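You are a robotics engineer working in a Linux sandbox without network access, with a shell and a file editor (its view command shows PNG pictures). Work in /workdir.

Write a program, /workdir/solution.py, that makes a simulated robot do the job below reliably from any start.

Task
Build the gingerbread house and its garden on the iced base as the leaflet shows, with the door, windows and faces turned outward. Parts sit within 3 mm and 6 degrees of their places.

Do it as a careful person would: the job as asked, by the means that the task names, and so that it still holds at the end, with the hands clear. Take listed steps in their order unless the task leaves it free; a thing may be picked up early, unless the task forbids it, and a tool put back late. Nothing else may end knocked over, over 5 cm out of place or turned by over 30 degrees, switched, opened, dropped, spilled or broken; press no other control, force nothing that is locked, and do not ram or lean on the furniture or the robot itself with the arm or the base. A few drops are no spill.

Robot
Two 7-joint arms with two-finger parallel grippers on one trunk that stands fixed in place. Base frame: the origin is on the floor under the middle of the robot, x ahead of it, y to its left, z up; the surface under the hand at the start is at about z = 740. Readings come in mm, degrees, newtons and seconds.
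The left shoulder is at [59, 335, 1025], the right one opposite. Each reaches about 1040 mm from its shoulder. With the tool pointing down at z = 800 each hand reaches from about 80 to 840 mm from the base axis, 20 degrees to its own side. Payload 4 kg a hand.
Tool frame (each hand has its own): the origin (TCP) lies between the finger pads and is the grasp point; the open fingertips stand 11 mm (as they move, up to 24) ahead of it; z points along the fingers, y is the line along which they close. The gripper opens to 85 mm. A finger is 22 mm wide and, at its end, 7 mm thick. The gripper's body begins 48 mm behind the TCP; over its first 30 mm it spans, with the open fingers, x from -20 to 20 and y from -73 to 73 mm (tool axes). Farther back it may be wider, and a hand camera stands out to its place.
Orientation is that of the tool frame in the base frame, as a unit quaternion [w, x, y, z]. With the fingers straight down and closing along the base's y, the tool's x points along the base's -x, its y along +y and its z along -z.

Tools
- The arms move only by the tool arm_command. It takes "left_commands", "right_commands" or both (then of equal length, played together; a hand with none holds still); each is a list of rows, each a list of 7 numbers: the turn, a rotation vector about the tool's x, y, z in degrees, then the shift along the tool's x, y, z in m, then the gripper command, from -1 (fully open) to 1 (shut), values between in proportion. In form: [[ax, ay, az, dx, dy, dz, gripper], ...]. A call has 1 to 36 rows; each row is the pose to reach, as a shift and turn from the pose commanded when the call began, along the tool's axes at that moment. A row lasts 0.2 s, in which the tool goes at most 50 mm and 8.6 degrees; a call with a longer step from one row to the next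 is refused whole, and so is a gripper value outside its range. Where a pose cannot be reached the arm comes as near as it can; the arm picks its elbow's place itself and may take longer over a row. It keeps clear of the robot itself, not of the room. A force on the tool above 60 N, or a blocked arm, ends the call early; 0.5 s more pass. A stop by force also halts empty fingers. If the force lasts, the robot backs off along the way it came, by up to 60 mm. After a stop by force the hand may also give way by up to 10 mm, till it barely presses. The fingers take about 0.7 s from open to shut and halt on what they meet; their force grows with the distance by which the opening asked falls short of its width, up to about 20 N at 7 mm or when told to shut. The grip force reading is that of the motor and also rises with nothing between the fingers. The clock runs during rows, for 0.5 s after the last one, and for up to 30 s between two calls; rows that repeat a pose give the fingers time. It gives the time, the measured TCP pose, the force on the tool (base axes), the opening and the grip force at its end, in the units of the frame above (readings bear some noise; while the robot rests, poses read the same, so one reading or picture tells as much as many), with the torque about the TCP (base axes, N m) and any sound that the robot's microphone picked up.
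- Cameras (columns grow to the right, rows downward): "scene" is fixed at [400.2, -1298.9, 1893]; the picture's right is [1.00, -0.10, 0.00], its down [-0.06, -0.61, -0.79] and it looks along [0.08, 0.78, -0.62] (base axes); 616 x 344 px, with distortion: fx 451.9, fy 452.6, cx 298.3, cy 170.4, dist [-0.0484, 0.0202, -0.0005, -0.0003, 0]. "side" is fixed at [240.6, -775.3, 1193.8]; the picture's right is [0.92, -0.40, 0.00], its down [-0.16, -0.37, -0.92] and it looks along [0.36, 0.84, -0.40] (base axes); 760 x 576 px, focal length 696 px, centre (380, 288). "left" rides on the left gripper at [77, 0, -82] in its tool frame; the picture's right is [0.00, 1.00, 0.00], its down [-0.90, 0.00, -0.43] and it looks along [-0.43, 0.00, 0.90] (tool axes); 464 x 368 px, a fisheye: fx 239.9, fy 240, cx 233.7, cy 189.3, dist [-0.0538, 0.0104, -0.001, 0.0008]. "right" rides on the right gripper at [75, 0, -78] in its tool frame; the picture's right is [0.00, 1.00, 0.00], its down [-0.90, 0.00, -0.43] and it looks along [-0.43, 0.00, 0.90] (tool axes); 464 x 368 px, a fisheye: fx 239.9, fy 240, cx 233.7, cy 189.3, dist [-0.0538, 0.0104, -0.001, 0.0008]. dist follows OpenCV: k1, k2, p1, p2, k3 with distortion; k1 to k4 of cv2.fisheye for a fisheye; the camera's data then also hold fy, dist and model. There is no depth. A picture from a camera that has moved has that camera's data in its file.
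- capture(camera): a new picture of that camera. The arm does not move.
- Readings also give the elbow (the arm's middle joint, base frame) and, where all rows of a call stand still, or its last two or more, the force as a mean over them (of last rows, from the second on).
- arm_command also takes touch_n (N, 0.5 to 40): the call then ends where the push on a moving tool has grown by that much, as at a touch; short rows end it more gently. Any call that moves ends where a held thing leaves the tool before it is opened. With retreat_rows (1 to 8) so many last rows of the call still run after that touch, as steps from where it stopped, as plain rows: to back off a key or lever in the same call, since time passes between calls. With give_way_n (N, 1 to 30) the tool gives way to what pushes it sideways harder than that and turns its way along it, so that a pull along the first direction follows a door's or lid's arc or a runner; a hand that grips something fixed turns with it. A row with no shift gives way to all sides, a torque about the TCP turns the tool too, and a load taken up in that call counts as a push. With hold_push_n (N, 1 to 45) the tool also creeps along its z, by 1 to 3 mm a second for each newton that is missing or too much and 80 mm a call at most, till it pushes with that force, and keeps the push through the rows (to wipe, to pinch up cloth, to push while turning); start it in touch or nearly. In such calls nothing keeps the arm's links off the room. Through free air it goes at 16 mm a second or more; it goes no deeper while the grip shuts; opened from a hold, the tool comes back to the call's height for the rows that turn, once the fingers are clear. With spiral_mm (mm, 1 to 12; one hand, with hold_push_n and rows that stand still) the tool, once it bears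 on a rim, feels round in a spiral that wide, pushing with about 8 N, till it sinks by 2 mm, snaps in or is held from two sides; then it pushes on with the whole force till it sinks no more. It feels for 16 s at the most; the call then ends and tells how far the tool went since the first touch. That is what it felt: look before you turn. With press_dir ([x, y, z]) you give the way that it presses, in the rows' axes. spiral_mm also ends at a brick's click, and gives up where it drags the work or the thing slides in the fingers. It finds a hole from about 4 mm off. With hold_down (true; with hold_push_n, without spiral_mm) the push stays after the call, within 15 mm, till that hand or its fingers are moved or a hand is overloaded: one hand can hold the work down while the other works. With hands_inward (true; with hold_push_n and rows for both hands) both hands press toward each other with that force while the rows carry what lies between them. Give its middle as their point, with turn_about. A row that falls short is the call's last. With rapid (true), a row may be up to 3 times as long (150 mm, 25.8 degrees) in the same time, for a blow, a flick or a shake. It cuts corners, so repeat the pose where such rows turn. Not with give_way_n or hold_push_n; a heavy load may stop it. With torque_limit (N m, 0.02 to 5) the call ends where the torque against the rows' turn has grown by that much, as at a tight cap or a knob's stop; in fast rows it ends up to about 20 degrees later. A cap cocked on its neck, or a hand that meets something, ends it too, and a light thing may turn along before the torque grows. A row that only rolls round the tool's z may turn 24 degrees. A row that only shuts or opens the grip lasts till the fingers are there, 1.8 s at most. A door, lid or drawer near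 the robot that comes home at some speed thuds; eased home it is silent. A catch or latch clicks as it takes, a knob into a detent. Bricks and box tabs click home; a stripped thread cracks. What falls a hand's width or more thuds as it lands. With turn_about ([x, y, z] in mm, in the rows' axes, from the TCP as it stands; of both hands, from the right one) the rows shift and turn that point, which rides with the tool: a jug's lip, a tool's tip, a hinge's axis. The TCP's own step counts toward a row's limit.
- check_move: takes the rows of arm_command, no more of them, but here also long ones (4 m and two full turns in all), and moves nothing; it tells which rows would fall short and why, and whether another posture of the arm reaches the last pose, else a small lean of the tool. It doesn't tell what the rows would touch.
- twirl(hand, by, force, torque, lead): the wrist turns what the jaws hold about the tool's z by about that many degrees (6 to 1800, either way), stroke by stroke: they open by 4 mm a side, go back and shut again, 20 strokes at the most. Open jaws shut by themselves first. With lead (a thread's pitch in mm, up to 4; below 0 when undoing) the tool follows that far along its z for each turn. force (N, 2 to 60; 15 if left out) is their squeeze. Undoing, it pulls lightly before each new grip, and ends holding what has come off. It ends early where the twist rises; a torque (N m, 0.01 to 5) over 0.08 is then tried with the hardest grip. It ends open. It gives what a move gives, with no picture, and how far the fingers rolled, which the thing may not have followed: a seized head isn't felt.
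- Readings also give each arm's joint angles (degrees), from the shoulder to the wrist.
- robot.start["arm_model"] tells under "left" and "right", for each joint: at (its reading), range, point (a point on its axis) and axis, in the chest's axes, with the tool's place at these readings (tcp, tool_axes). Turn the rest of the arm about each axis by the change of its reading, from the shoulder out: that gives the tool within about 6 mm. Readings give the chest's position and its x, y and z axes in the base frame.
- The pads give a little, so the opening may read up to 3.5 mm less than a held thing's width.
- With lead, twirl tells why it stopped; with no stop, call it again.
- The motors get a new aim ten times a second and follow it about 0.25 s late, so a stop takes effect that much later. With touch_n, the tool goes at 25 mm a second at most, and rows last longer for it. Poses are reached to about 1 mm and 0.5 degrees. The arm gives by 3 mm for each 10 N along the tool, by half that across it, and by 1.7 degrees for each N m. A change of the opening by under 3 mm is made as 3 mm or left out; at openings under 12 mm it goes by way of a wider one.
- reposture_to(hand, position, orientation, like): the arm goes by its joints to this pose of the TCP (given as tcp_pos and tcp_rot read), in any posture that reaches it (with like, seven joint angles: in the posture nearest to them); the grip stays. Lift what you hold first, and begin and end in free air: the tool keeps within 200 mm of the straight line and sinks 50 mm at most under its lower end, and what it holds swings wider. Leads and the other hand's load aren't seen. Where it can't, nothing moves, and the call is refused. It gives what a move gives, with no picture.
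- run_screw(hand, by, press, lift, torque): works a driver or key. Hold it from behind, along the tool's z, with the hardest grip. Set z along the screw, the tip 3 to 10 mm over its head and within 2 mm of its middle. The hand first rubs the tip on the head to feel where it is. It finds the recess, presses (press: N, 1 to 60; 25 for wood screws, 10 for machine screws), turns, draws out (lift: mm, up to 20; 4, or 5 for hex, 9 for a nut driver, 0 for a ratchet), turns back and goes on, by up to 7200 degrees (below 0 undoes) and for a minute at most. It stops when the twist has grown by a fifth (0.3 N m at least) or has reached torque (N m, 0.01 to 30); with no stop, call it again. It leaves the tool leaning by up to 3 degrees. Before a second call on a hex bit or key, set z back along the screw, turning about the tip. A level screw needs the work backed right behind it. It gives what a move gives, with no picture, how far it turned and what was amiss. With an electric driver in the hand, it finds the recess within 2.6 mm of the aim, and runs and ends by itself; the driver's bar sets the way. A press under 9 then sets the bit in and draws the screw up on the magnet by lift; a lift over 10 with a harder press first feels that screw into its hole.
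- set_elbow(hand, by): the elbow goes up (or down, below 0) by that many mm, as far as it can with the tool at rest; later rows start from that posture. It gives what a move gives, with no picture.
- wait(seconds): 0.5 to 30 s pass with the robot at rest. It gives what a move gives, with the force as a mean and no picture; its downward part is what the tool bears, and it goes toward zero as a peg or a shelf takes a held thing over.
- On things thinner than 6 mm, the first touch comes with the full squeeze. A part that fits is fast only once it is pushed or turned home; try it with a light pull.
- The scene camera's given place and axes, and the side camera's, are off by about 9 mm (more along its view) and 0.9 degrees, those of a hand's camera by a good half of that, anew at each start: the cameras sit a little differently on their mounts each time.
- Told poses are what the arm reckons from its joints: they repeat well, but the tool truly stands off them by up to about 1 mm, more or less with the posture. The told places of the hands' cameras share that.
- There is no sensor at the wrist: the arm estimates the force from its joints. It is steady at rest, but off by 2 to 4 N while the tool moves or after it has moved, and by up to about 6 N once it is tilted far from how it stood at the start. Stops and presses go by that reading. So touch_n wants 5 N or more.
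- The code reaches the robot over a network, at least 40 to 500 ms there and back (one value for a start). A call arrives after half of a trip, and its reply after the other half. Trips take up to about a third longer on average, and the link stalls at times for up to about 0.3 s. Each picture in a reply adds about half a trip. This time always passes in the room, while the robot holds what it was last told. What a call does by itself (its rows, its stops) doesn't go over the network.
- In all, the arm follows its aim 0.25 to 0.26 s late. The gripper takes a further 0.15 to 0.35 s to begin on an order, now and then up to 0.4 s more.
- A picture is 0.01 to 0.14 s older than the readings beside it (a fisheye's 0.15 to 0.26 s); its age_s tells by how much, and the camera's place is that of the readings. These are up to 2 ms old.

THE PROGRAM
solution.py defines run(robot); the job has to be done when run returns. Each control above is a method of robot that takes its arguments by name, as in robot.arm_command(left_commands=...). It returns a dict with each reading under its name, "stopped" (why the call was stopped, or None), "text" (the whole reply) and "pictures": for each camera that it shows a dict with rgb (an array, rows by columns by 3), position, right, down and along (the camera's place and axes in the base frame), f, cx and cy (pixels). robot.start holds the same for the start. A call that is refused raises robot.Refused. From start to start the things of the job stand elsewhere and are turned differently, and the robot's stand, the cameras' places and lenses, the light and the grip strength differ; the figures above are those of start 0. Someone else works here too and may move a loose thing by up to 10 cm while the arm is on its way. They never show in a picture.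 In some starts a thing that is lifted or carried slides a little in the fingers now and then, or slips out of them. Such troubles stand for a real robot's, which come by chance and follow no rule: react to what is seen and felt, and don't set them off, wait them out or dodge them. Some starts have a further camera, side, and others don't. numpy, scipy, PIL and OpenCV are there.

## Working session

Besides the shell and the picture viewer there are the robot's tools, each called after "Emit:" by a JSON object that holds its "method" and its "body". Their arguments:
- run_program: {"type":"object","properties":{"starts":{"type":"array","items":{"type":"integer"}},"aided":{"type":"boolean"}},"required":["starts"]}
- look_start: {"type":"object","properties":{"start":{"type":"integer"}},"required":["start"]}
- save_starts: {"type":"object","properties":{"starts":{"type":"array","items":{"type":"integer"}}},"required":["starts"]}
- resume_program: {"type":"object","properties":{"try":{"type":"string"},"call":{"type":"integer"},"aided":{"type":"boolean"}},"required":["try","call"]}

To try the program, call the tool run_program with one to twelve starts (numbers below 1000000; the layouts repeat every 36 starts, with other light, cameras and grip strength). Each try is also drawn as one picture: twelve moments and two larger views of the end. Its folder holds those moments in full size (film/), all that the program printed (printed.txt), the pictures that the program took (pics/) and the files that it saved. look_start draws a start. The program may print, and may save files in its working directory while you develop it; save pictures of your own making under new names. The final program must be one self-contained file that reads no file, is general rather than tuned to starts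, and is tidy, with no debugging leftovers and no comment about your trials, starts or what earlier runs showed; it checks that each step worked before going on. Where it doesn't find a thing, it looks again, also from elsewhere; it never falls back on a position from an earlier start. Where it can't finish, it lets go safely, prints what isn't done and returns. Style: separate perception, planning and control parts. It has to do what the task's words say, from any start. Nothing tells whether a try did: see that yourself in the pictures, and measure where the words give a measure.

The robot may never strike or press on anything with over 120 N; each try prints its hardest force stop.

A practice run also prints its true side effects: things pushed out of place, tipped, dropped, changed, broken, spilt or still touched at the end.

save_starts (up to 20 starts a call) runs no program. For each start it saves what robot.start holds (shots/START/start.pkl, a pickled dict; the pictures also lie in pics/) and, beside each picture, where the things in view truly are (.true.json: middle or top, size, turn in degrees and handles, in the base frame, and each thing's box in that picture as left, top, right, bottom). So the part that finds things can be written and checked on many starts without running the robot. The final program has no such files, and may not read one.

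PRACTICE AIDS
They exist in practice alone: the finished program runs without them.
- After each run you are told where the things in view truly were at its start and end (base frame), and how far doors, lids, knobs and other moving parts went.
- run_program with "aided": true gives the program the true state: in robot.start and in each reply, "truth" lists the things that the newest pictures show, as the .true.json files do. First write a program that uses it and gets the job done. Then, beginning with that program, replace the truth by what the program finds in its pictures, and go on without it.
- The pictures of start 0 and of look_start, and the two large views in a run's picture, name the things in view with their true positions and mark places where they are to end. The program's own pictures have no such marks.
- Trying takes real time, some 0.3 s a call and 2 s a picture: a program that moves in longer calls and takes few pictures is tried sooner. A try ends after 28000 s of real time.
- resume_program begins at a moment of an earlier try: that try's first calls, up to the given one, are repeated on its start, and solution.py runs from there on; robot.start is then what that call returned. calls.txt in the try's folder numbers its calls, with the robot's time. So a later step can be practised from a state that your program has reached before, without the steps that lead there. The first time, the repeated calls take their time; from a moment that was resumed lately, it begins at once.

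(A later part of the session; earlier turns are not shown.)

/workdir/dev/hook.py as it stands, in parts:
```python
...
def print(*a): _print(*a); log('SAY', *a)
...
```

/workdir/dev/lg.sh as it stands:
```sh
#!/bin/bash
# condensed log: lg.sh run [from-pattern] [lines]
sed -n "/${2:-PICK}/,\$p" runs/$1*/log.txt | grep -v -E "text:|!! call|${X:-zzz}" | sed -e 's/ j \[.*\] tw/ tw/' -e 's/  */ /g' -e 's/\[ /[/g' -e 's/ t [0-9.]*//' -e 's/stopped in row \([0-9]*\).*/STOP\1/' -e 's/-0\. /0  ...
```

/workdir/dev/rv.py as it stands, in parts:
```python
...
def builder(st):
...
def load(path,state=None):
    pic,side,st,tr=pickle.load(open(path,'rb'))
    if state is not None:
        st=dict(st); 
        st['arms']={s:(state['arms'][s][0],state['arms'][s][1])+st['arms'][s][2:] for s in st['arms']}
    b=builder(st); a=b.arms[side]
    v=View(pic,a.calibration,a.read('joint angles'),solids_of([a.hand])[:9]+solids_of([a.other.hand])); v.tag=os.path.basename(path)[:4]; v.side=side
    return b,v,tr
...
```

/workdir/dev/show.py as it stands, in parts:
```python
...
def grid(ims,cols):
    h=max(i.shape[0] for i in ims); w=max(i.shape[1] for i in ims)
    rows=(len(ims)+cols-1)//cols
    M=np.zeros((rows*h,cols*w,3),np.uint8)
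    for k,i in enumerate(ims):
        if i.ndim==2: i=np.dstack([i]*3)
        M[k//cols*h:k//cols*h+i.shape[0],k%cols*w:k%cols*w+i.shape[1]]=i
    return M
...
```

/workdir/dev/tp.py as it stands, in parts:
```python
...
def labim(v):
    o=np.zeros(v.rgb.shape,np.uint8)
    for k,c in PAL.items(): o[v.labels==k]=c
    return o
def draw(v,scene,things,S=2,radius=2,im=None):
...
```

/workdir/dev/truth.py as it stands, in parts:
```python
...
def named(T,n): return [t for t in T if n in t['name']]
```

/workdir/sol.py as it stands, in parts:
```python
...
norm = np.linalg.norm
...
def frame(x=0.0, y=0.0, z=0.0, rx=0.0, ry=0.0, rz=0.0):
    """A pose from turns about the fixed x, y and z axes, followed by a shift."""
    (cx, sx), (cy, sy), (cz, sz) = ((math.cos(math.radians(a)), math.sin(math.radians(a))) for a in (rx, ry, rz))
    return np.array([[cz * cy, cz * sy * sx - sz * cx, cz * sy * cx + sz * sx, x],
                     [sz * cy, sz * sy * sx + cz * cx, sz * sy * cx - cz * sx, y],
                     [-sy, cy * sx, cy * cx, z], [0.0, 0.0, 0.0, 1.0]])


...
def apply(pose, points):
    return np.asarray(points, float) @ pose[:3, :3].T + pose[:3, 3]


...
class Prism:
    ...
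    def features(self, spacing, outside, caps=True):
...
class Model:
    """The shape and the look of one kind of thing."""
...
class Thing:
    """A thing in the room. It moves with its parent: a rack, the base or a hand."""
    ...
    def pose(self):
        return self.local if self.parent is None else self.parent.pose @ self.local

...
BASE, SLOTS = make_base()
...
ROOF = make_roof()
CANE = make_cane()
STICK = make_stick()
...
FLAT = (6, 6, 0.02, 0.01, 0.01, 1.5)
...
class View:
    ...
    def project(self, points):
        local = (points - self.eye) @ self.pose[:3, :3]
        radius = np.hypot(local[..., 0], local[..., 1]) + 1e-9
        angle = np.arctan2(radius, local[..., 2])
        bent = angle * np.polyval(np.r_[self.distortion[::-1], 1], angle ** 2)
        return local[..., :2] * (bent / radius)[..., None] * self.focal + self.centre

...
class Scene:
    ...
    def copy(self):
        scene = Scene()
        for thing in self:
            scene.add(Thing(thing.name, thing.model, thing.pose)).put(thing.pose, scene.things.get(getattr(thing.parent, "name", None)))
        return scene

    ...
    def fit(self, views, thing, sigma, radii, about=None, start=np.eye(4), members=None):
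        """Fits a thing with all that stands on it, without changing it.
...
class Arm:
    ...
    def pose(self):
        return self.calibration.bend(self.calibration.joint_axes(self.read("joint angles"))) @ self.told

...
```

```bash
cd /workdir && cat > dev/t16.py <<'E'
from dev.rv import *
import sys
# rim against slots
for run in sys.argv[1:]:
    d=glob.glob('runs/%s*'%run)[0]; st=pickle.load(open(sorted(glob.glob(d+'/s*.pkl'))[0],'rb')); out=[]
    fs=[f for f in sorted(glob.glob(d+'/v*.pkl')) if int(f[-7:-4])<=st['n']][2:]
    vs=[]
    for f in fs:
        b,v,tr=load(f,st); vs.append(v)
    b=builder(st); base=b.base
    rim=Model(BASE.solids,BASE.features[BASE.features.vectors[:,0,2]<-1])
    f=b.scene.fit(vs,base,FLAT,(4,3,2,2),members=[Thing('rim',rim,np.eye(4),base)])
    B=named(tr,'base')[0]
    print(run,f.step,f.hits,f.count,'true-est',base.pose[:3,:3].T@(np.array(B['centre'])-apply(base.pose,BASE.middle)),'world',np.array(B['centre'])-apply(base.pose,BASE.middle))
E
python -m dev.t16 035_start55 035_start57 035_start58 017_start50 016; for s in 55 57 58; do echo $s; grep -E "PUT|slid" runs/035_start$s/log.txt | awk '/PUT/{n=$0;c=0} /slid/{if(c++<1)print n, $0}' | sed -e 's/  */ /g' -e 's/call [0-9]*//'; done
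```

```text
035_start55 [0. 0. 0. 0. 0. 0.] 0 0 true-est [ 1.88 -1.35 -0.02] world [ 2.18 -0.77 -0.02]
035_start57 [ 0.58 -0.3  -0.    0.   -0.   -0.01] 36 36 true-est [ 0.41  1.73 -0.02] world [ 0.24  1.77 -0.02]
035_start58 [ 1.6   0.33 -0.    0.    0.   -0.09] 103 120 true-est [ 0.84 -0.91 -0.02] world [-0.86  0.89 -0.02]
017_start50 [0. 0. 0. 0. 0. 0.] 0 0 true-est [ 1.88  0.65 -0.02] world [-0.92  1.76 -0.02]
55
PUT door gable  slid [-5.5 0. -0. ] true or gable [1.31 0.72 0.21] dyaw -0.4 tilt 0
PUT window gable  slid [ 2. -0. 0.] true ow gable [ 0.24 -0.32 0.44] dyaw -0.1 tilt 1
PUT left wall  slid [-1. -0. -0.] true ead wall [ 0.03 -3.6 -0.16] dyaw -0.2 tilt 0
57
PUT door gable  slid [ 0.5 -0. 0. ] true or gable [-0.56 -1.3 0.56] dyaw 0.3 tilt 0
PUT window gable  slid [-1.5 0. 0. ] true ow gable [ 0.57 -0.27 0.37] dyaw 0.3 tilt 1
PUT left wall  slid [-0.5 0. 0. ] true ead wall [ 1.53 -0.19 -0.74] dyaw 0.3 tilt 0
PUT right wall  slid [ 1. 0. -0.] true ead wall [-1.54 -0.76 0.1 ] dyaw 0.7 tilt 0
PUT gingerbread man  slid [-0. 0. -0.] true read man [-0.7 -0.6 -0.48] dyaw 0.5 tilt 0
PUT snowman  slid [-0. -0. 0.] true n cookie [-1.42 -0.18 -0.31] dyaw 0.4 tilt 0
PUT forked tree  slid [-1.5 0. -0. ] true e cookie [ 0.11 -0.18 1.55] dyaw 0.5 tilt 0
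PUT right fence  slid [-0.5 0. 0. ] true ad fence [-0.42 -0.58 1.15] dyaw 0.1 tilt 0
PUT left fence  slid [0. 0. 0.] true ad fence [ 0.37 -1.16 0.85] dyaw 0.4 tilt 0
58
PUT door gable  slid [ 0. -0. 0.] true or gable [-1.32 -1.87 0.68] dyaw -0.2 tilt 1
PUT window gable  slid [1.5 0. 0. ] true ow gable [3.14 1.38 0.62] dyaw 0.7 tilt 0
PUT right wall  slid [-1. -0. 0.] true ead wall [ 1.28 2.37 -0.22] dyaw -0.3 tilt 0
PUT left wall  slid [4. 0. 0.] true ead wall [-0.58 -2.06 -0.4 ] dyaw 0.7 tilt 1Traceback (most recent call last):
  File "<frozen runpy>", line 203, in _run_module_as_main
  File "<frozen runpy>", line 88, in _run_code
  File "/workdir/dev/t16.py", line 5, in <module>
    d=glob.glob('runs/%s*'%run)[0]; st=pickle.load(open(sorted(glob.glob(d+'/s*.pkl'))[0],'rb')); out=[]
                                                        ~~~~~~~~~~~~~~~~~~~~~~~~~~~~~~^^^
IndexError: list index out of range
```

```bash
cd /workdir && cat > dev/t17.py <<'E'
from dev.rv import *
import sys
rows=[]
for run in sys.argv[1:]:
  d=glob.glob('runs/%s*'%run)[0]; last=None
  for f in sorted(glob.glob(d+'/v*.pkl')):
    b,v,tr=load(f); arm=b.arms[v.side]
    B=named(tr,'base')
    if B: bo=np.array(B[0]['centre'])-apply(b.base.pose,(1.4,0,-8))
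    if arm.load is None or arm.load.model in (ROOF,STICK,CANE): continue
    t=arm.load
    if last==t.name: continue
    last=t.name
    c=apply(t.pose,t.model.middle); T=min(tr,key=lambda t:norm(np.array(t['centre'])-c))
    off=arm.pose[:3,:3].T@(np.array(T['centre'])-c-bo*(1,1,0))
    e0=v.eye.copy(); 
    slots=[Thing("slots", SLOTS, np.eye(4), b.base)]
    lo=b.scene.fit([v],b.base,FLAT,(4,3,2),members=slots)
    base_shift_=arm.pose[:3,:3].T@(apply(lo.change,c)-c)
    fy=b.scene.fit([v],t,(0.01,3,0.01,0.01,0.01,0.01),(6,3,2),about=arm.pose)
    f2=b.scene.fit([v],t,(0.01,3,0.01,2,0.01,2),(6,3,2),about=arm.pose@frame(z=12))
    print(run[-2:],v.tag,v.side[0],t.name[:10].ljust(10),'true xy %5.1f %5.1f'%tuple(off[:2]),'| base seen %5.2f %5.2f (%d)'%(*base_shift_[:2],lo.hits),'| part y %5.2f %d/%d'%(fy.step[1],fy.hits,fy.count),'rel %5.2f'%(fy.step[1]-base_shift_[1]),f2.step[[1,3,5]],'tw %.0f'%arm.twist)
E
python -m dev.t17 035_start55 035_start57 035_start58 017_start50 017_start57 017_start58
```

```text
55 v035 l door gable true xy  -2.8  -0.7 | base seen  0.16  0.31 (183) | part y  0.55 57/71 rel  0.24 [ 0.94  0.34 -0.45] tw -74
55 v067 l window gab true xy  -0.8  -0.3 | base seen -0.07  0.06 (111) | part y  0.28 58/70 rel  0.22 [0.07 0.09 0.33] tw -70
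55 v085 l front wall true xy  -1.0   2.2 | base seen  0.84 -0.66 (161) | part y  1.94 33/40 rel  2.60 [ 2.28 -1.93  0.1 ] tw 13
57 v035 l door gable true xy   1.3   1.3 | base seen  0.07  0.27 (185) | part y  1.13 55/63 rel  0.86 [ 1.26 -0.81 -0.46] tw -60
57 v051 l window gab true xy   2.3  -0.3 | base seen -0.13 -0.06 (111) | part y  0.45 49/58 rel  0.51 [0.49 0.64 0.15] tw -55
57 v067 l front wall true xy   1.0  -1.2 | base seen  0.27  0.12 (149) | part y -1.36 33/43 rel -1.47 [-1.49  2.38 -0.36] tw 28
57 v091 l rear wall  true xy   0.5  -2.2 | base seen  0.14 -0.02 (155) | part y -1.63 27/27 rel -1.61 [-1.69 -0.24  0.16] tw 39
57 v149 r gingerbrea true xy   0.7   0.6 | base seen  0.12 -0.11 (90) | part y  0.66 24/48 rel  0.77 [0.74 1.16 0.56] tw 37
57 v166 r snowman    true xy  -0.0   0.2 | base seen -0.10 -0.21 (69) | part y  0.65 9/28 rel  0.86 [1.06 1.55 0.46] tw 34
57 v186 r forked tre true xy   0.0   0.2 | base seen -0.25 -0.09 (54) | part y  0.03 27/53 rel  0.12 [ 0.52  0.13 -0.9 ] tw 38
57 v241 r first fenc true xy   0.5   0.6 | base seen -0.12 -0.50 (20) | part y  0.77 32/37 rel  1.28 [ 1.03  0.07 -0.64] tw 30
57 v260 r second fen true xy   1.8   1.2 | base seen -0.34 -2.14 (28) | part y  0.31 36/37 rel  2.45 [ 0.3  -0.22  0.02] tw 56
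58 v038 l door gable true xy  -0.1  -1.9 | base seen  0.03 -0.00 (132) | part y -1.88 47/58 rel -1.88 [-1.82  0.77  0.24] tw -52
58 v079 l window gab true xy   3.2  -1.4 | base seen -0.96 -0.24 (92) | part y -1.48 44/57 rel -1.24 [-2.1   0.46  1.05] tw -55
58 v096 l front wall true xy   0.3  -1.0 | base seen  0.42  0.40 (96) | part y -1.43 30/33 rel -1.83 [-1.48 -0.1   0.12] tw 32
58 v113 l rear wall  true xy  -3.4  -0.7 | base seen  0.72  0.23 (97) | part y -1.33 30/37 rel -1.56 [-1.29 -0.06 -0.01] tw 42
50 v036 l door gable true xy  -1.1  -2.1 | base seen -0.20 -0.17 (124) | part y -1.53 47/59 rel -1.37 [-1.72  0.76  0.5 ] tw 27
50 v051 l window gab true xy   0.8  -2.1 | base seen -0.92 -0.31 (84) | part y -1.62 51/61 rel -1.31 [-1.9  -0.4   0.27] tw 16
50 v066 l rear wall  true xy   1.2  -0.3 | base seen -0.11 -0.14 (162) | part y -0.32 20/31 rel -0.17 [-1.06  1.16  0.61] tw -66
50 v080 l front wall true xy   4.3  -0.5 | base seen -0.25 -0.17 (151) | part y -0.44 18/31 rel -0.27 [-0.85  1.72  0.06] tw -69
50 v125 r gingerbrea true xy  -5.2   6.2 | base seen  3.33 -1.67 (4) | part y -0.56 28/48 rel  1.11 [-0.94 -0.09  0.8 ] tw -41
57 v035 l door gable true xy   1.3   1.3 | base seen -0.01  0.20 (183) | part y  0.93 52/59 rel  0.73 [ 0.56 -0.32  0.41] tw -60
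57 v050 l window gab true xy   2.7   0.1 | base seen -0.14  0.25 (113) | part y  0.83 50/60 rel  0.58 [0.9  0.67 0.13] tw -54
57 v064 l front wall true xy   0.6  -1.7 | base seen  0.02 -0.04 (140) | part y -2.13 32/48 rel -2.09 [-2.28 -0.2   0.31] tw 28
57 v080 l rear wall  true xy   0.6  -2.4 | base seen -0.10  0.07 (152) | part y -1.67 25/26 rel -1.73 [-2.14  1.76  0.18] tw 39
57 v126 r gingerbrea true xy -68.9 -57.0 | base seen  0.43 -0.02 (96) | part y  0.56 11/52 rel  0.58 [-0.86 -1.94 -1.15] tw 29
57 v140 r snowman    true xy  -1.1   0.6 | base seen  0.37  0.06 (69) | part y  1.17 15/29 rel  1.12 [ 0.5  -0.98  0.3 ] tw 34
57 v155 r forked tre true xy  -0.7   0.0 | base seen -0.17  0.09 (51) | part y  0.70 29/53 rel  0.61 [ 0.53 -0.67 -0.32] tw 38
58 v038 l door gable true xy   0.2  -1.9 | base seen  0.06 -0.53 (135) | part y -1.97 46/60 rel -1.44 [-1.85  0.86  0.16] tw -52
58 v053 l window gab true xy   3.3  -1.1 | base seen -0.95 -0.33 (96) | part y -1.59 44/57 rel -1.26 [-2.07  0.62  0.97] tw -55
58 v067 l front wall true xy  -0.3  -1.7 | base seen -0.11 -0.21 (99) | part y -1.23 32/37 rel -1.02 [-1.13 -0.03 -0.1 ] tw 32
58 v083 l rear wall  true xy  -3.2  -1.6 | base seen -0.10  0.12 (94) | part y -1.03 29/35 rel -1.15 [-0.96 -0.05 -0.12] tw 42
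58 v127 r gingerbrea true xy   0.1   0.4 | base seen -0.22  0.14 (97) | part y  0.23 25/47 rel  0.08 [ 0.42  0.04 -0.52] tw 77
58 v141 r snowman    true xy  -0.2  -0.0 | base seen -0.17  0.14 (77) | part y  0.28 13/30 rel  0.15 [-0.15 -0.6   0.3 ] tw 66
58 v155 r forked tre true xy   0.5   0.0 | base seen -0.09 -0.82 (42) | part y  0.06 30/56 rel  0.88 [ 0.33  0.55 -0.27] tw 57
```

```bash
cd /workdir && dev/lg.sh 035_start57 "PICK second fence" 34; python -m dev.vw 035_start57 260:held,base 263:held,base 267:second_fence 275:rear_cane,garden_rack
```

```text
PICK second fence right call 248 cost 0.6 lean 0 hold [-24. 0 36.38 0 0 180 ] cpu 59
 move 249 right [672.69 -314.33 849.37] err [0.2 -0.01 0.36 -0.18 -0.07 0.09] F [-0.3, -0.6, 0.7] w 23.5 0.1 tw 100 
 look v250 right
 fit garden rack 1 [-0.51 0.52 -0.01 0 0 -0.21] 218/393
 fit second fence 1 [0.22 0.18 -0.01 0.65 0 -0.04] 55/56
 move 251 right [673.29 -313.78 834.36] err [0.17 -0.24 0.15 -0.02 -0.06 -0.23] F [1.0, 0.6, 3.4] w 23.5 0.0 tw 101 
 move 252 right [673.29 -313.78 794.36] err [-0.33 0.1 0.04 -0.18 -0.06 -0.22] F [0.4, -1.3, 1.1] w 23.5 0.1 tw 101 
 grip 253 right 6.4 7.3 0.0
 grip 254 right 23 23.2 0.1
 grip 255 right 6.33 6.7 1.5
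 grip 256 right 23 22.7 0.1
 grip 257 right 6.260000000000001 6.7 2.1
 move 258 right [673.28 -313.45 809.52] err [0.62 -0.56 0.2 0.04 -0.05 -0.08] F [0.5, -0.6, -0.2] w 6.7 2.7 tw 101 
PUT left fence call 258
 move 259 right [378.14 -108.31 814.53] err [-0.26 -1.17 0.31 -0.01 -0.08 0.02] F [0.5, -0.4, 1.5] w 6.7 2.5 tw 56 
 look v260 right
 fit base 1 [-0.01 0.04 0 0 0 -0.01] 25/55
 slid [0 0 0.] true ad fence [0.37 -1.16 0.85] dyaw 0.4 tilt 0
 move 261 right [378.14 -108.31 807.53] err [0.5 -0.58 0.71 0 -0.2 0.02] F [1.2, -1.2, 2.7] w 6.7 2.2 tw 56 
 move 262 right [378.27 -108.28 792.61] err [0.66 -0.22 -0.51 -0.01 -0.02 0.02] F [-1.0, -0.3, 4.8] w 6.7 2.2 tw 58 
 look v263 right
 fit base 1 [-0.03 0.02 0 0 0 -0.01] 19/55
 slid [0 0 6.] true ad fence [-3.76 -0.92 -1.06] dyaw 0.4 tilt 9
 move 264 right [378.9 -108. 808.56] err [0.2 -0.2 0.64 0 -0.02 0.01] F [1.6, -0.2, 1.5] w 6.7 2.2 tw 56 
 look v265 right
 fit base 1 [0.02 0.02 0 0 0 0 ] 24/53
 slid [-4. 0 -4.] true ad fence [0.13 -0.13 3.14] dyaw 0.4 tilt 10
 move 266 right [382.12 -107.92 805.53] err [0.18 -0.19 0.1 -0.01 -0.19 0.02] F [-0.3, 0.0, 0.2] w 6.7 2.4 tw 56 
 move 267 right [382.24 -107.89 790.59] err [0.71 -0.4 -1.03 -0.01 -0.02 0.02] F [-1.1, -1.1, 3.9] w 6.7 2.8 tw 58 
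 look v268 right
 fit base 1 [-0.02 0.05 0 0 0 -0.01] 21/54
 slid [0 0 6.] true ad fence [-1.83 -1.3 1.43] dyaw 0.4 tilt 15
 move 269 right [382.91 -107.42 806.55] err [0.31 -0.29 -0.17 0 -0.02 0.01] F [0.6, -1.8, 1.6] w 6.7 2.3 tw 56 
 look v270 right
260 second fence [ 0.85  0.27 -0.59 -0.11 -1.89  0.02] 41 46
260 base [-0.09 -0.02 -0.   -0.   -0.   -0.87] 61 131
263 second fence [-4.7   0.46 -1.69 -0.07  3.18  0.07] 44 47
263 base [-0.35 -0.04  0.   -0.    0.   -0.41] 63 127Traceback (most recent call last):
  File "<frozen runpy>", line 203, in _run_module_as_main
  File "<frozen runpy>", line 88, in _run_code
  File "/workdir/dev/vw.py", line 7, in <module>
    b,v,tr=load('%s/v%03d.pkl'%(run,int(tag)))
           ~~~~^^^^^^^^^^^^^^^^^^^^^^^^^^^^^^^
  File "/workdir/dev/rv.py", line 16, in load
    pic,side,st,tr=pickle.load(open(path,'rb'))
                               ~~~~^^^^^^^^^^^
FileNotFoundError: [Errno 2] No such file or directory: 'runs/035_start57/v267.pkl'
```

```bash
cd /workdir && python -m dev.vw 035_start57 260:held,base 263:held,base 250:second_fence $(ls runs/035_start57/v*.pkl | tail -2 | head -1 | sed 's/.*v\([0-9]*\).pkl/\1/'):rear_cane; dev/lg.sh 035_start57 "PICK rear cane" 14
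```

```text
260 second fence [ 0.85  0.27 -0.59 -0.11 -1.89  0.02] 41 46
260 base [-0.09 -0.02 -0.   -0.   -0.   -0.87] 61 131
263 second fence [-4.7   0.46 -1.69 -0.07  3.18  0.07] 44 47
263 base [-0.35 -0.04  0.   -0.    0.   -0.41] 63 127
250 second fence [-0.39  0.49  0.01  0.64 -0.   -0.23] 56 56
304 rear cane [ 0.5  -0.01 -0.01  0.75  0.04 -0.11] 18 80
PICK rear cane right call 282 cost 0.3 lean 0 hold [11. -2.39 66.93 9.42 9.42 -89.64] cpu 63
 move 283 right [757.97 -374.4 878.86] err [-0.12 -1.29 -0.1 0.31 0.28 -0.18] F [0.1, 0.1, 4.0] w 42.3 0.1 tw -0 
 look v284 right
 fit garden rack 1 [0.98 -0.34 0 0 0 0.21] 135/312
 move 285 right [646.98 -377.61 997.88] err [0 -0.27 -0.67 -0.13 -0.01 0.02] F [1.6, -0.9, 3.4] w 85.1 0.1 tw -0 
 look v286 right
 locate garden rack True [737. -283.49 756.43] -87.6
SAY the rear cane was not in its place
PICK rear cane right call 286 cost 0.3 lean 0 hold [11. -2.39 66.93 9.42 9.42 -89.64] cpu 64
 move 287 right [758.22 -374.66 877.26] err [-0.75 -0.2 -0.51 0.01 0.09 -0.16] F [0.6, 0.0, 0.0] w 42.3 0.1 tw -0 
 look v288 right
 fit garden rack 1 [1.03 -0.18 0 0 0 -0.01] 134/311
 move 289 right [646.98 -377.61 997.88] err [0.72 -0.07 -0.98 -0.23 0.1 -0.05] F [-0.3, 0.3, 2.5] w 84.8 0.1 tw -0 
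 look v290 right
```

View /workdir/v/a.png

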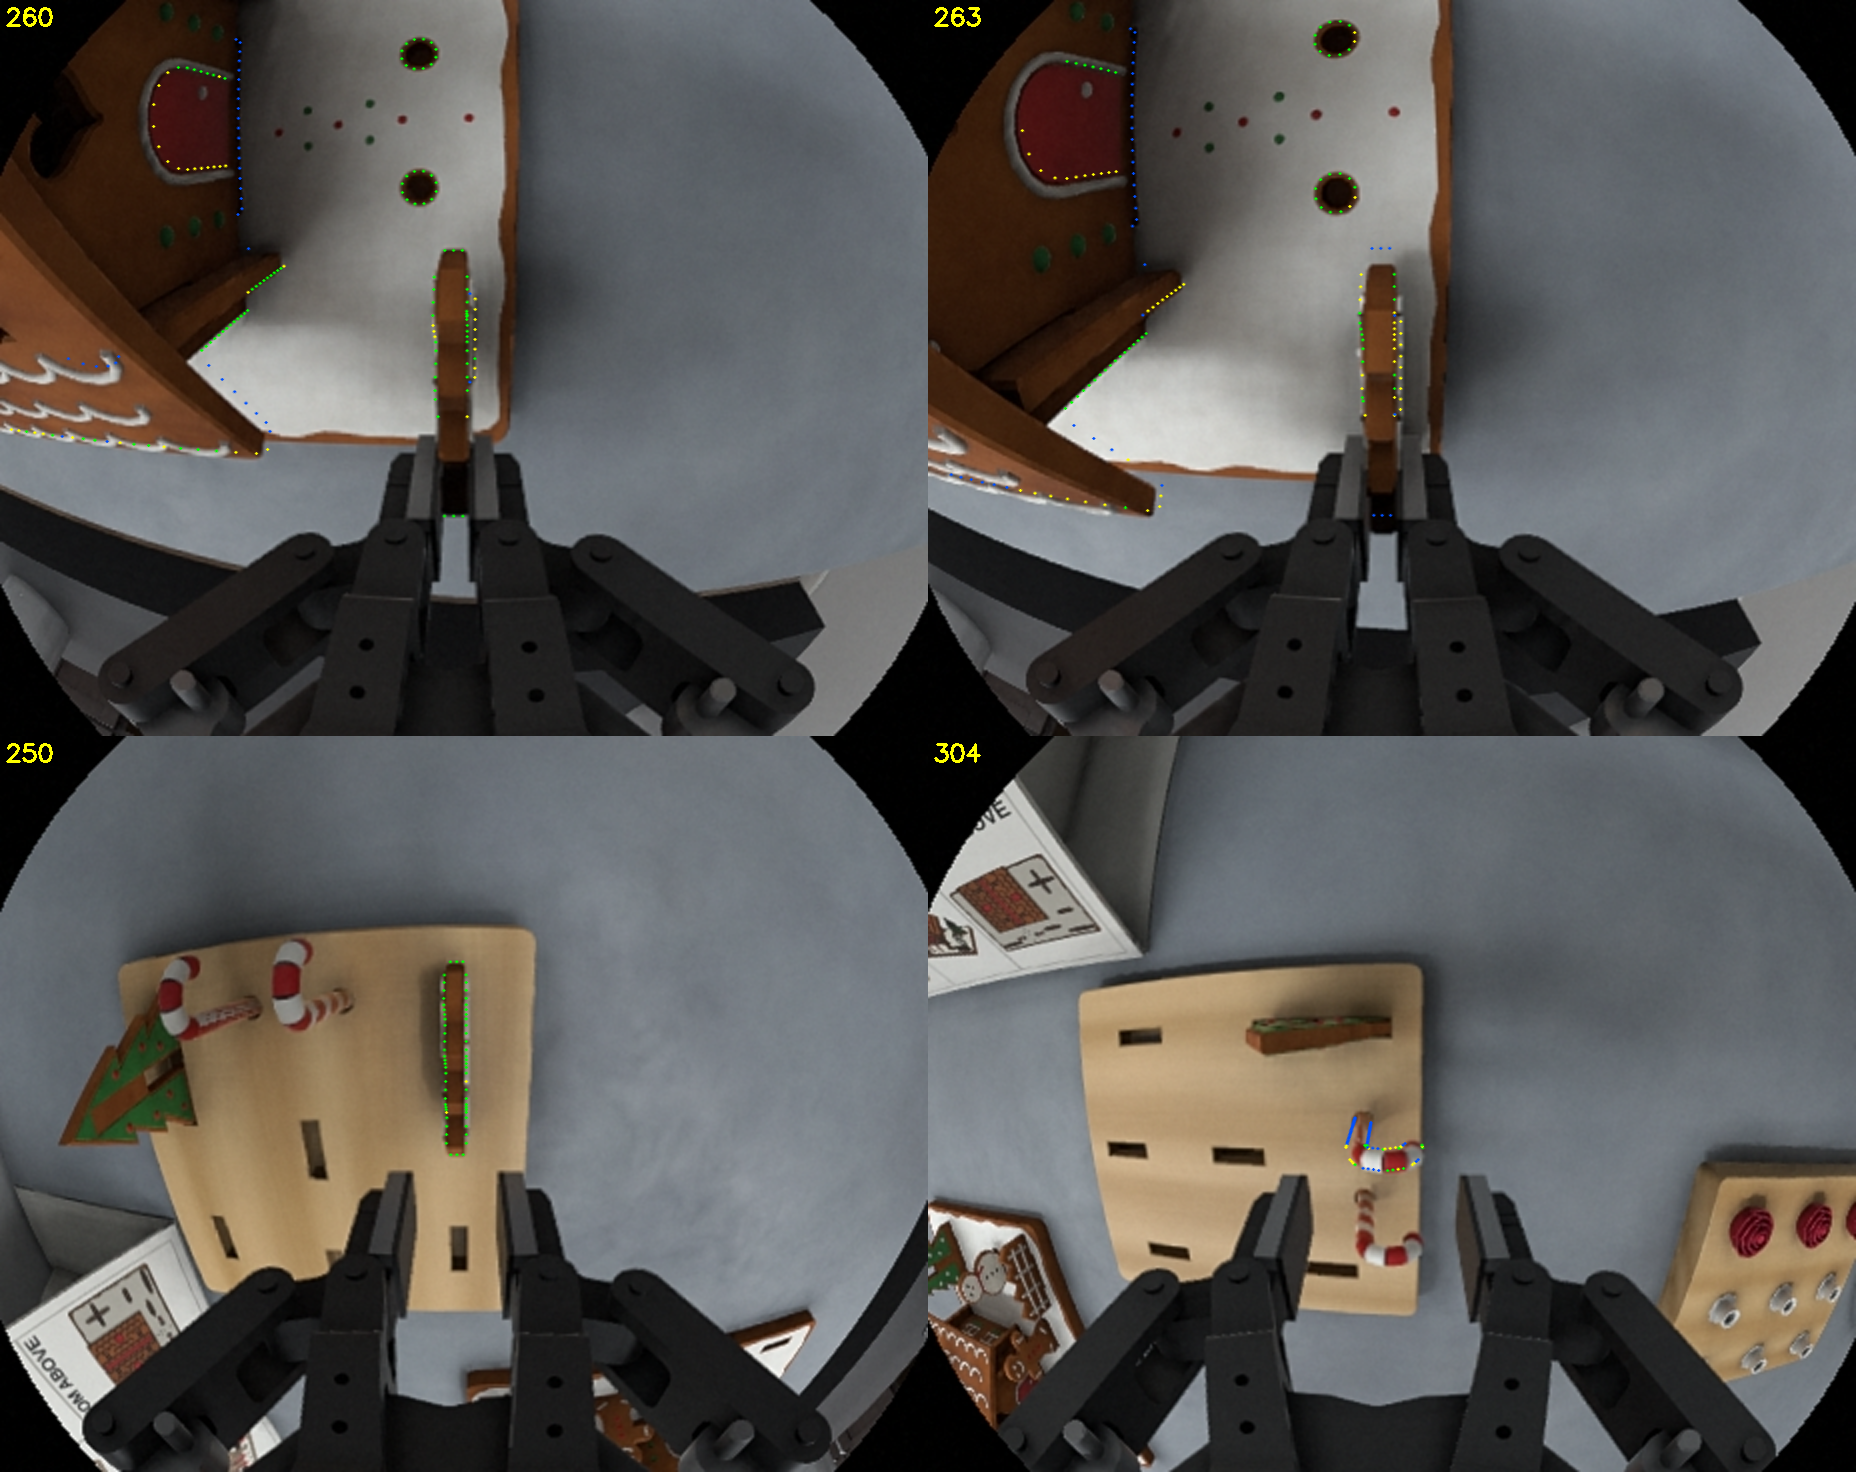

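```bash
cd /workdir && X="fit base" dev/lg.sh 035_start58 "SAY the first roof" 22 | cut -c1-170; X="fit base" dev/lg.sh 035_start57 "PICK pepper" 48; python -m dev.vw 035_start55 85:held,base 88:held,base
```

```text
SAY the first roof was not in its place
PICK first roof right call 142 cost 1.5 lean 0 hold [-2.77 -4.8 34.57 28.18 16.27 -117.39] cpu 44
 move 143 left [340 430 1040.] err [-0.27 -0.28 0.26 -0.33 0.28 0.25] F [0.5, -1.9, -0.5] w 85.1 0.1 tw -1 
 move 144 right [378.13 321.96 827.89] err [-0.42 0.87 0.93 -0.13 0.12 -0.45] F [0.6, 0.4, 0.1] w 35.6 0.1 tw 80 
 look v145 right
 fit first roof 1 [-0.61 -1.35 0 0 0 0 ] 216/235
 move 146 right [376.98 320.9 814.57] err [-0.43 0.54 -0.33 -0.12 0.11 0.19] F [-1.2, 2.4, -1.2] w 35.6 0.0 tw 82 
 move 147 right [376.98 320.9 774.57] err [-0.49 0.09 0.54 -0.12 0.11 0.19] F [-1.1, 2.3, -1.0] w 35.6 0.0 tw 85 
 grip 148 right 17.8 19.6 6.1
 move 149 right [376.83 320.76 789.07] err [0.01 -0.33 0.01 -0.08 0.08 0.13] F [0.2, 1.6, -2.1] w 19.6 6.1 tw 84 
PUT left roof call 149
Traceback (most recent call last):
 File "solution.py", line 1738, in run
 try: main(robot)
 ~~~~^^^^^^^
 File "solution.py", line 1745, in main
 begin(robot).build()
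 ~~~~~~~~~~~~~~~~~~^^
 File "solution.py", line 1644, in build
 self.fill(places)
 ~~~~~~~~~^^^^^^^^
 File "solution.py", line 1637, in fill
PICK peppermint stick left call 193 cost 2.8 lean 0 hold [12.07 0 22.75 0 12. 0 ] cpu 50
 move 194 right [340 -430 1040.] err [0.3 -0.36 1.03 0.19 -0.36 -0.03] F [1.3, -2.6, 1.1] w 85.1 0.1 tw 89 
 move 195 left [745.16 106. 822.75] err [1.05 -0.63 0.07 -0.25 -0.04 0.16] F [0.0, 1.7, 1.4] w 23.5 0.0 tw 77 
 look v196 left
 stick (array([745.7 , 93.44, 745. ]), 87.5, 0.0)
 move 197 left [746.23 105.5 807.75] err [0.26 0.28 0.1 -0.1 -0.04 -0.03] F [0.0, 1.9, 2.7] w 23.5 0.0 tw 76 
 move 198 left [746.23 105.5 767.75] err [0.2 0.16 0.8 -0.26 -0.04 -0.04] F [0.4, -0.1, 2.4] w 23.5 0.1 tw 77 
 grip 199 left 9.3 10.1 1.5
 grip 200 left 24 24.1 0.1
 grip 201 left 9.23 10.1 0.0
 grip 202 left 24 24.1 0.0
 grip 203 left 9.16 10.1 0.1
 grip 204 left 24 24.1 0.0
 grip 205 left 9.09 10.1 0.1
 grip 206 left 24 24.1 0.0
 move 207 left [746.23 105.5 822.75] err [0.47 0.18 -0.36 -0.1 -0.04 -0.03] F [0.2, 1.1, 0.0] w 24.1 0.0 tw 76 
SAY the hand missed the peppermint stick
PICK peppermint stick left call 207 cost 2.8 lean 0 hold [12.07 0 22.75 0 12. 0 ] cpu 51
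 move 208 left [746.23 105.5 822.75] err [0.41 0.28 -0.07 -0.1 -0.04 -0.03] F [0.2, 1.2, -0.1] w 24.1 0.1 tw 76 
 look v209 left
 stick (array([747.61, 92.63, 745. ]), 85.8, 0.0)
 move 210 left [748.5 104.67 807.75] err [0.12 -0.35 0.07 0.14 0.04 0.17] F [-1.9, 1.1, 1.4] w 24.1 0.1 tw 79 
 move 211 left [748.5 104.67 767.75] err [0.29 -0.18 0.72 0.14 0.04 0.17] F [-0.8, 1.0, 3.5] w 24.1 0.1 tw 79 
 grip 212 left 9.3 10.1 0.1
 grip 213 left 24 24.1 0.1
 grip 214 left 9.23 10.1 0.0
 grip 215 left 24 24.1 0.1
 grip 216 left 9.16 10.1 0.0
 grip 217 left 24 24.1 0.0
 grip 218 left 9.09 9.5 3.1
 move 219 left [748.7 104.23 782.51] err [0.41 -0.47 -0.11 0.1 0.03 0.12] F [-2.2, 0.1, 0.8] w 9.5 2.9 tw 79 
PUT peppermint stick call 219
 move 220 left [466.39 39.7 928.88] err [-0.59 0.49 0.13 -0.08 0.36 0.09] F [0.1, 1.5, 0.1] w 9.5 3.1 tw 45 
 look v221 left
 fit peppermint stick 1 [0.13 -2.1 3.41 0.19 -1.23 0 ] 40/59
 measured True peppermint stick true nt stick [-1.09 0.71 3.3 ] dyaw 0.4 tilt 8
 move 222 left [464.36 39.41 925.12] err [-0.19 0.11 0.36 -0.18 -0.15 0.13] F [-0.1, 1.4, 1.0] w 9.5 3.2 tw 45 
 move 223 left [464.46 39.36 912.15] err [0.27 -0.26 -0.33 -0.03 -0.02 -0.06] F [-0.6, 0.9, 1.8] w 9.5 2.9 tw 45 
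 look v224 left
 fit peppermint stick 1 [1.93 0.33 1.6 -0.08 0.49 0.15] 39/61
 measured True peppermint stick true nt stick [-2.61 1.17 4.28] dyaw 0.5 tilt 8
 grip 225 left 17 17.6 0.0
 move 226 left [464.72 39.58 962.33] err [-0.32 0.25 -0.15 0 0 0 ] F [-1.6, 1.9, -0.4] w 17.6 0.1 tw 46 
 move 227 left [441.71 72.83 982.5 ] err [-0.34 -0.2 0.21 0.19 0.24 -0.06] F [-0.8, 0.1, 2.3] w 85.1 0.0 tw 45 
 look v228 left
 fit peppermint stick 1 [0.46 0.15 -2.54 3.11 -0.28 1.32] 64/88
 measured True peppermint stick true nt stick [8.9 1.14 1.11] dyaw -0.9 tilt 9
 move 229 left [493.35 72.83 982.5 ] err [-0.4 0.09 -0.5 0.24 0.19 0.15] F [-1.5, 1.3, 0.7] w 85.1 0.1 tw 45 
85 front wall [ 0.29  2.18  0.35 -1.42 -0.67  0.11] 41 47
85 base [ 1.06 -0.63 -0.   -0.    0.   -0.03] 303 335
88 front wall [-0.25  1.97  1.08  0.14  0.3   0.22] 14 22
88 base [-0.49 -0.22 -0.    0.    0.    0.19] 220 264
```

View /workdir/v/a.png

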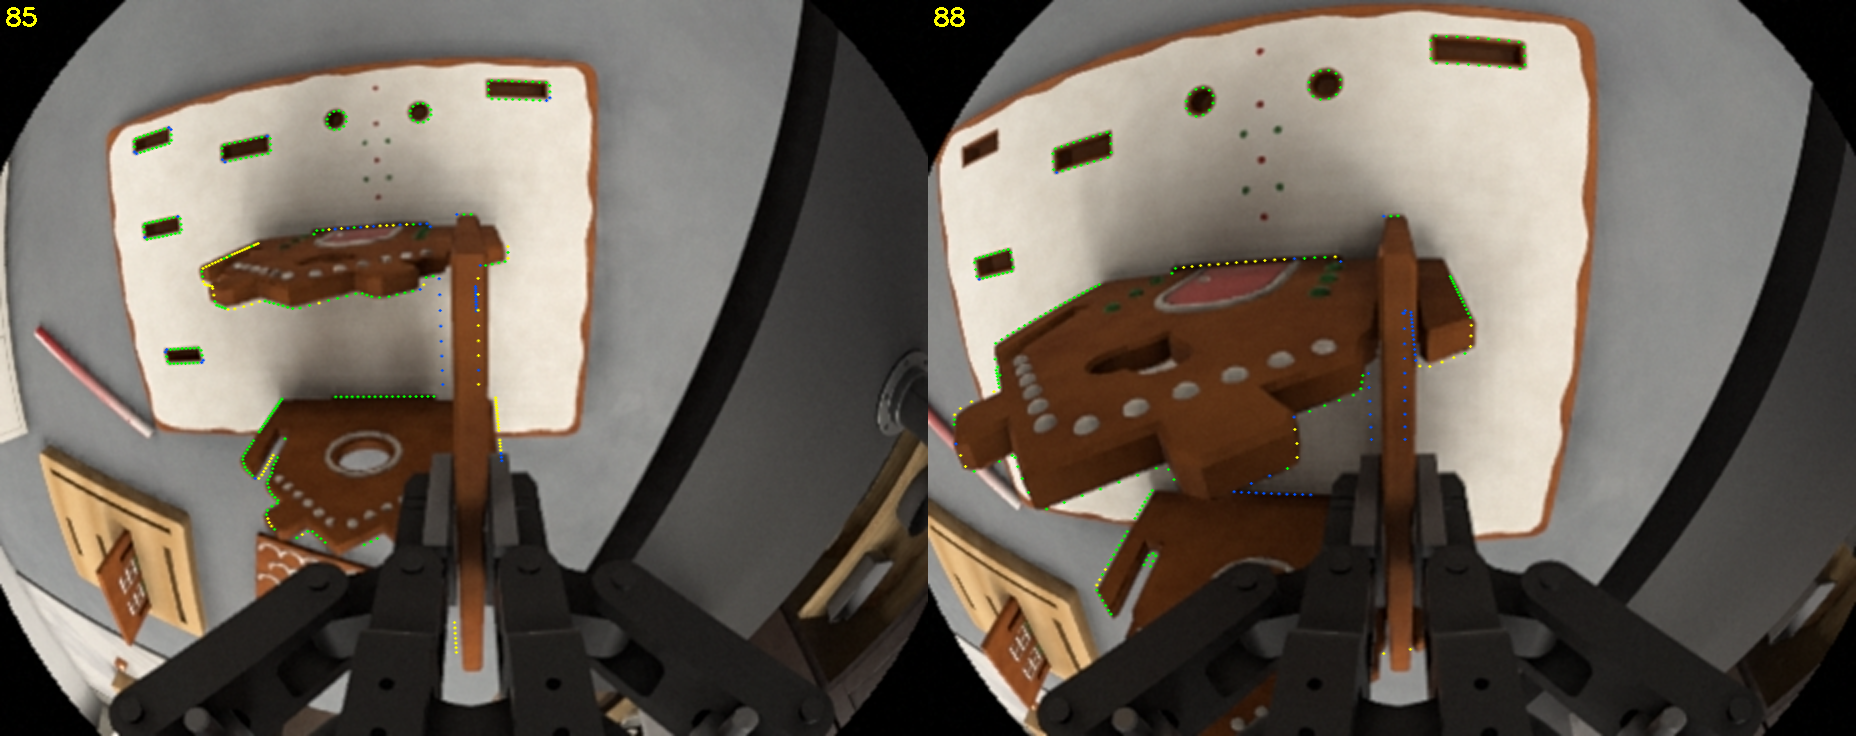

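```bash
cd /workdir && cat > dev/crop.py <<'E'
"""crop.py name half run:tag ... : crops around a thing, with its axis ends / features"""
from dev.rv import *
import sys
name=sys.argv[1].replace('_',' '); H=int(sys.argv[2]); ims=[]
for a in sys.argv[3:]:
    run,tag=a.split(':'); d=glob.glob('runs/%s*'%run)[0]
    b,v,tr=load('%s/v%03d.pkl'%(d,int(tag))); t=b.arms[v.side].load if name=='held' else b.scene[name]
    S=max(2,240//H); im=up(v.rgb.astype(np.uint8),S); c=(v.project(apply(t.pose,t.model.middle))*S).astype(int)
    if os.environ.get('LAB'): im=up(labim(v),S)
    if os.environ.get('F'): draw(v,b.scene,[t],S,im=im)
    im=cv2.copyMakeBorder(im,*[H*S]*4,cv2.BORDER_CONSTANT)[c[1]:c[1]+2*H*S,c[0]:c[0]+2*H*S].copy()
    cv2.putText(im,a,(3,20),0,.6,(255,255,0),2); ims.append(im)
sv('a',grid(ims,min(4,len(ims))))
E
python -m dev.crop peppermint_stick 160 035_start57:196 035_start57:221 035_start57:228 035_start57:230
```

```text
(no output)
```

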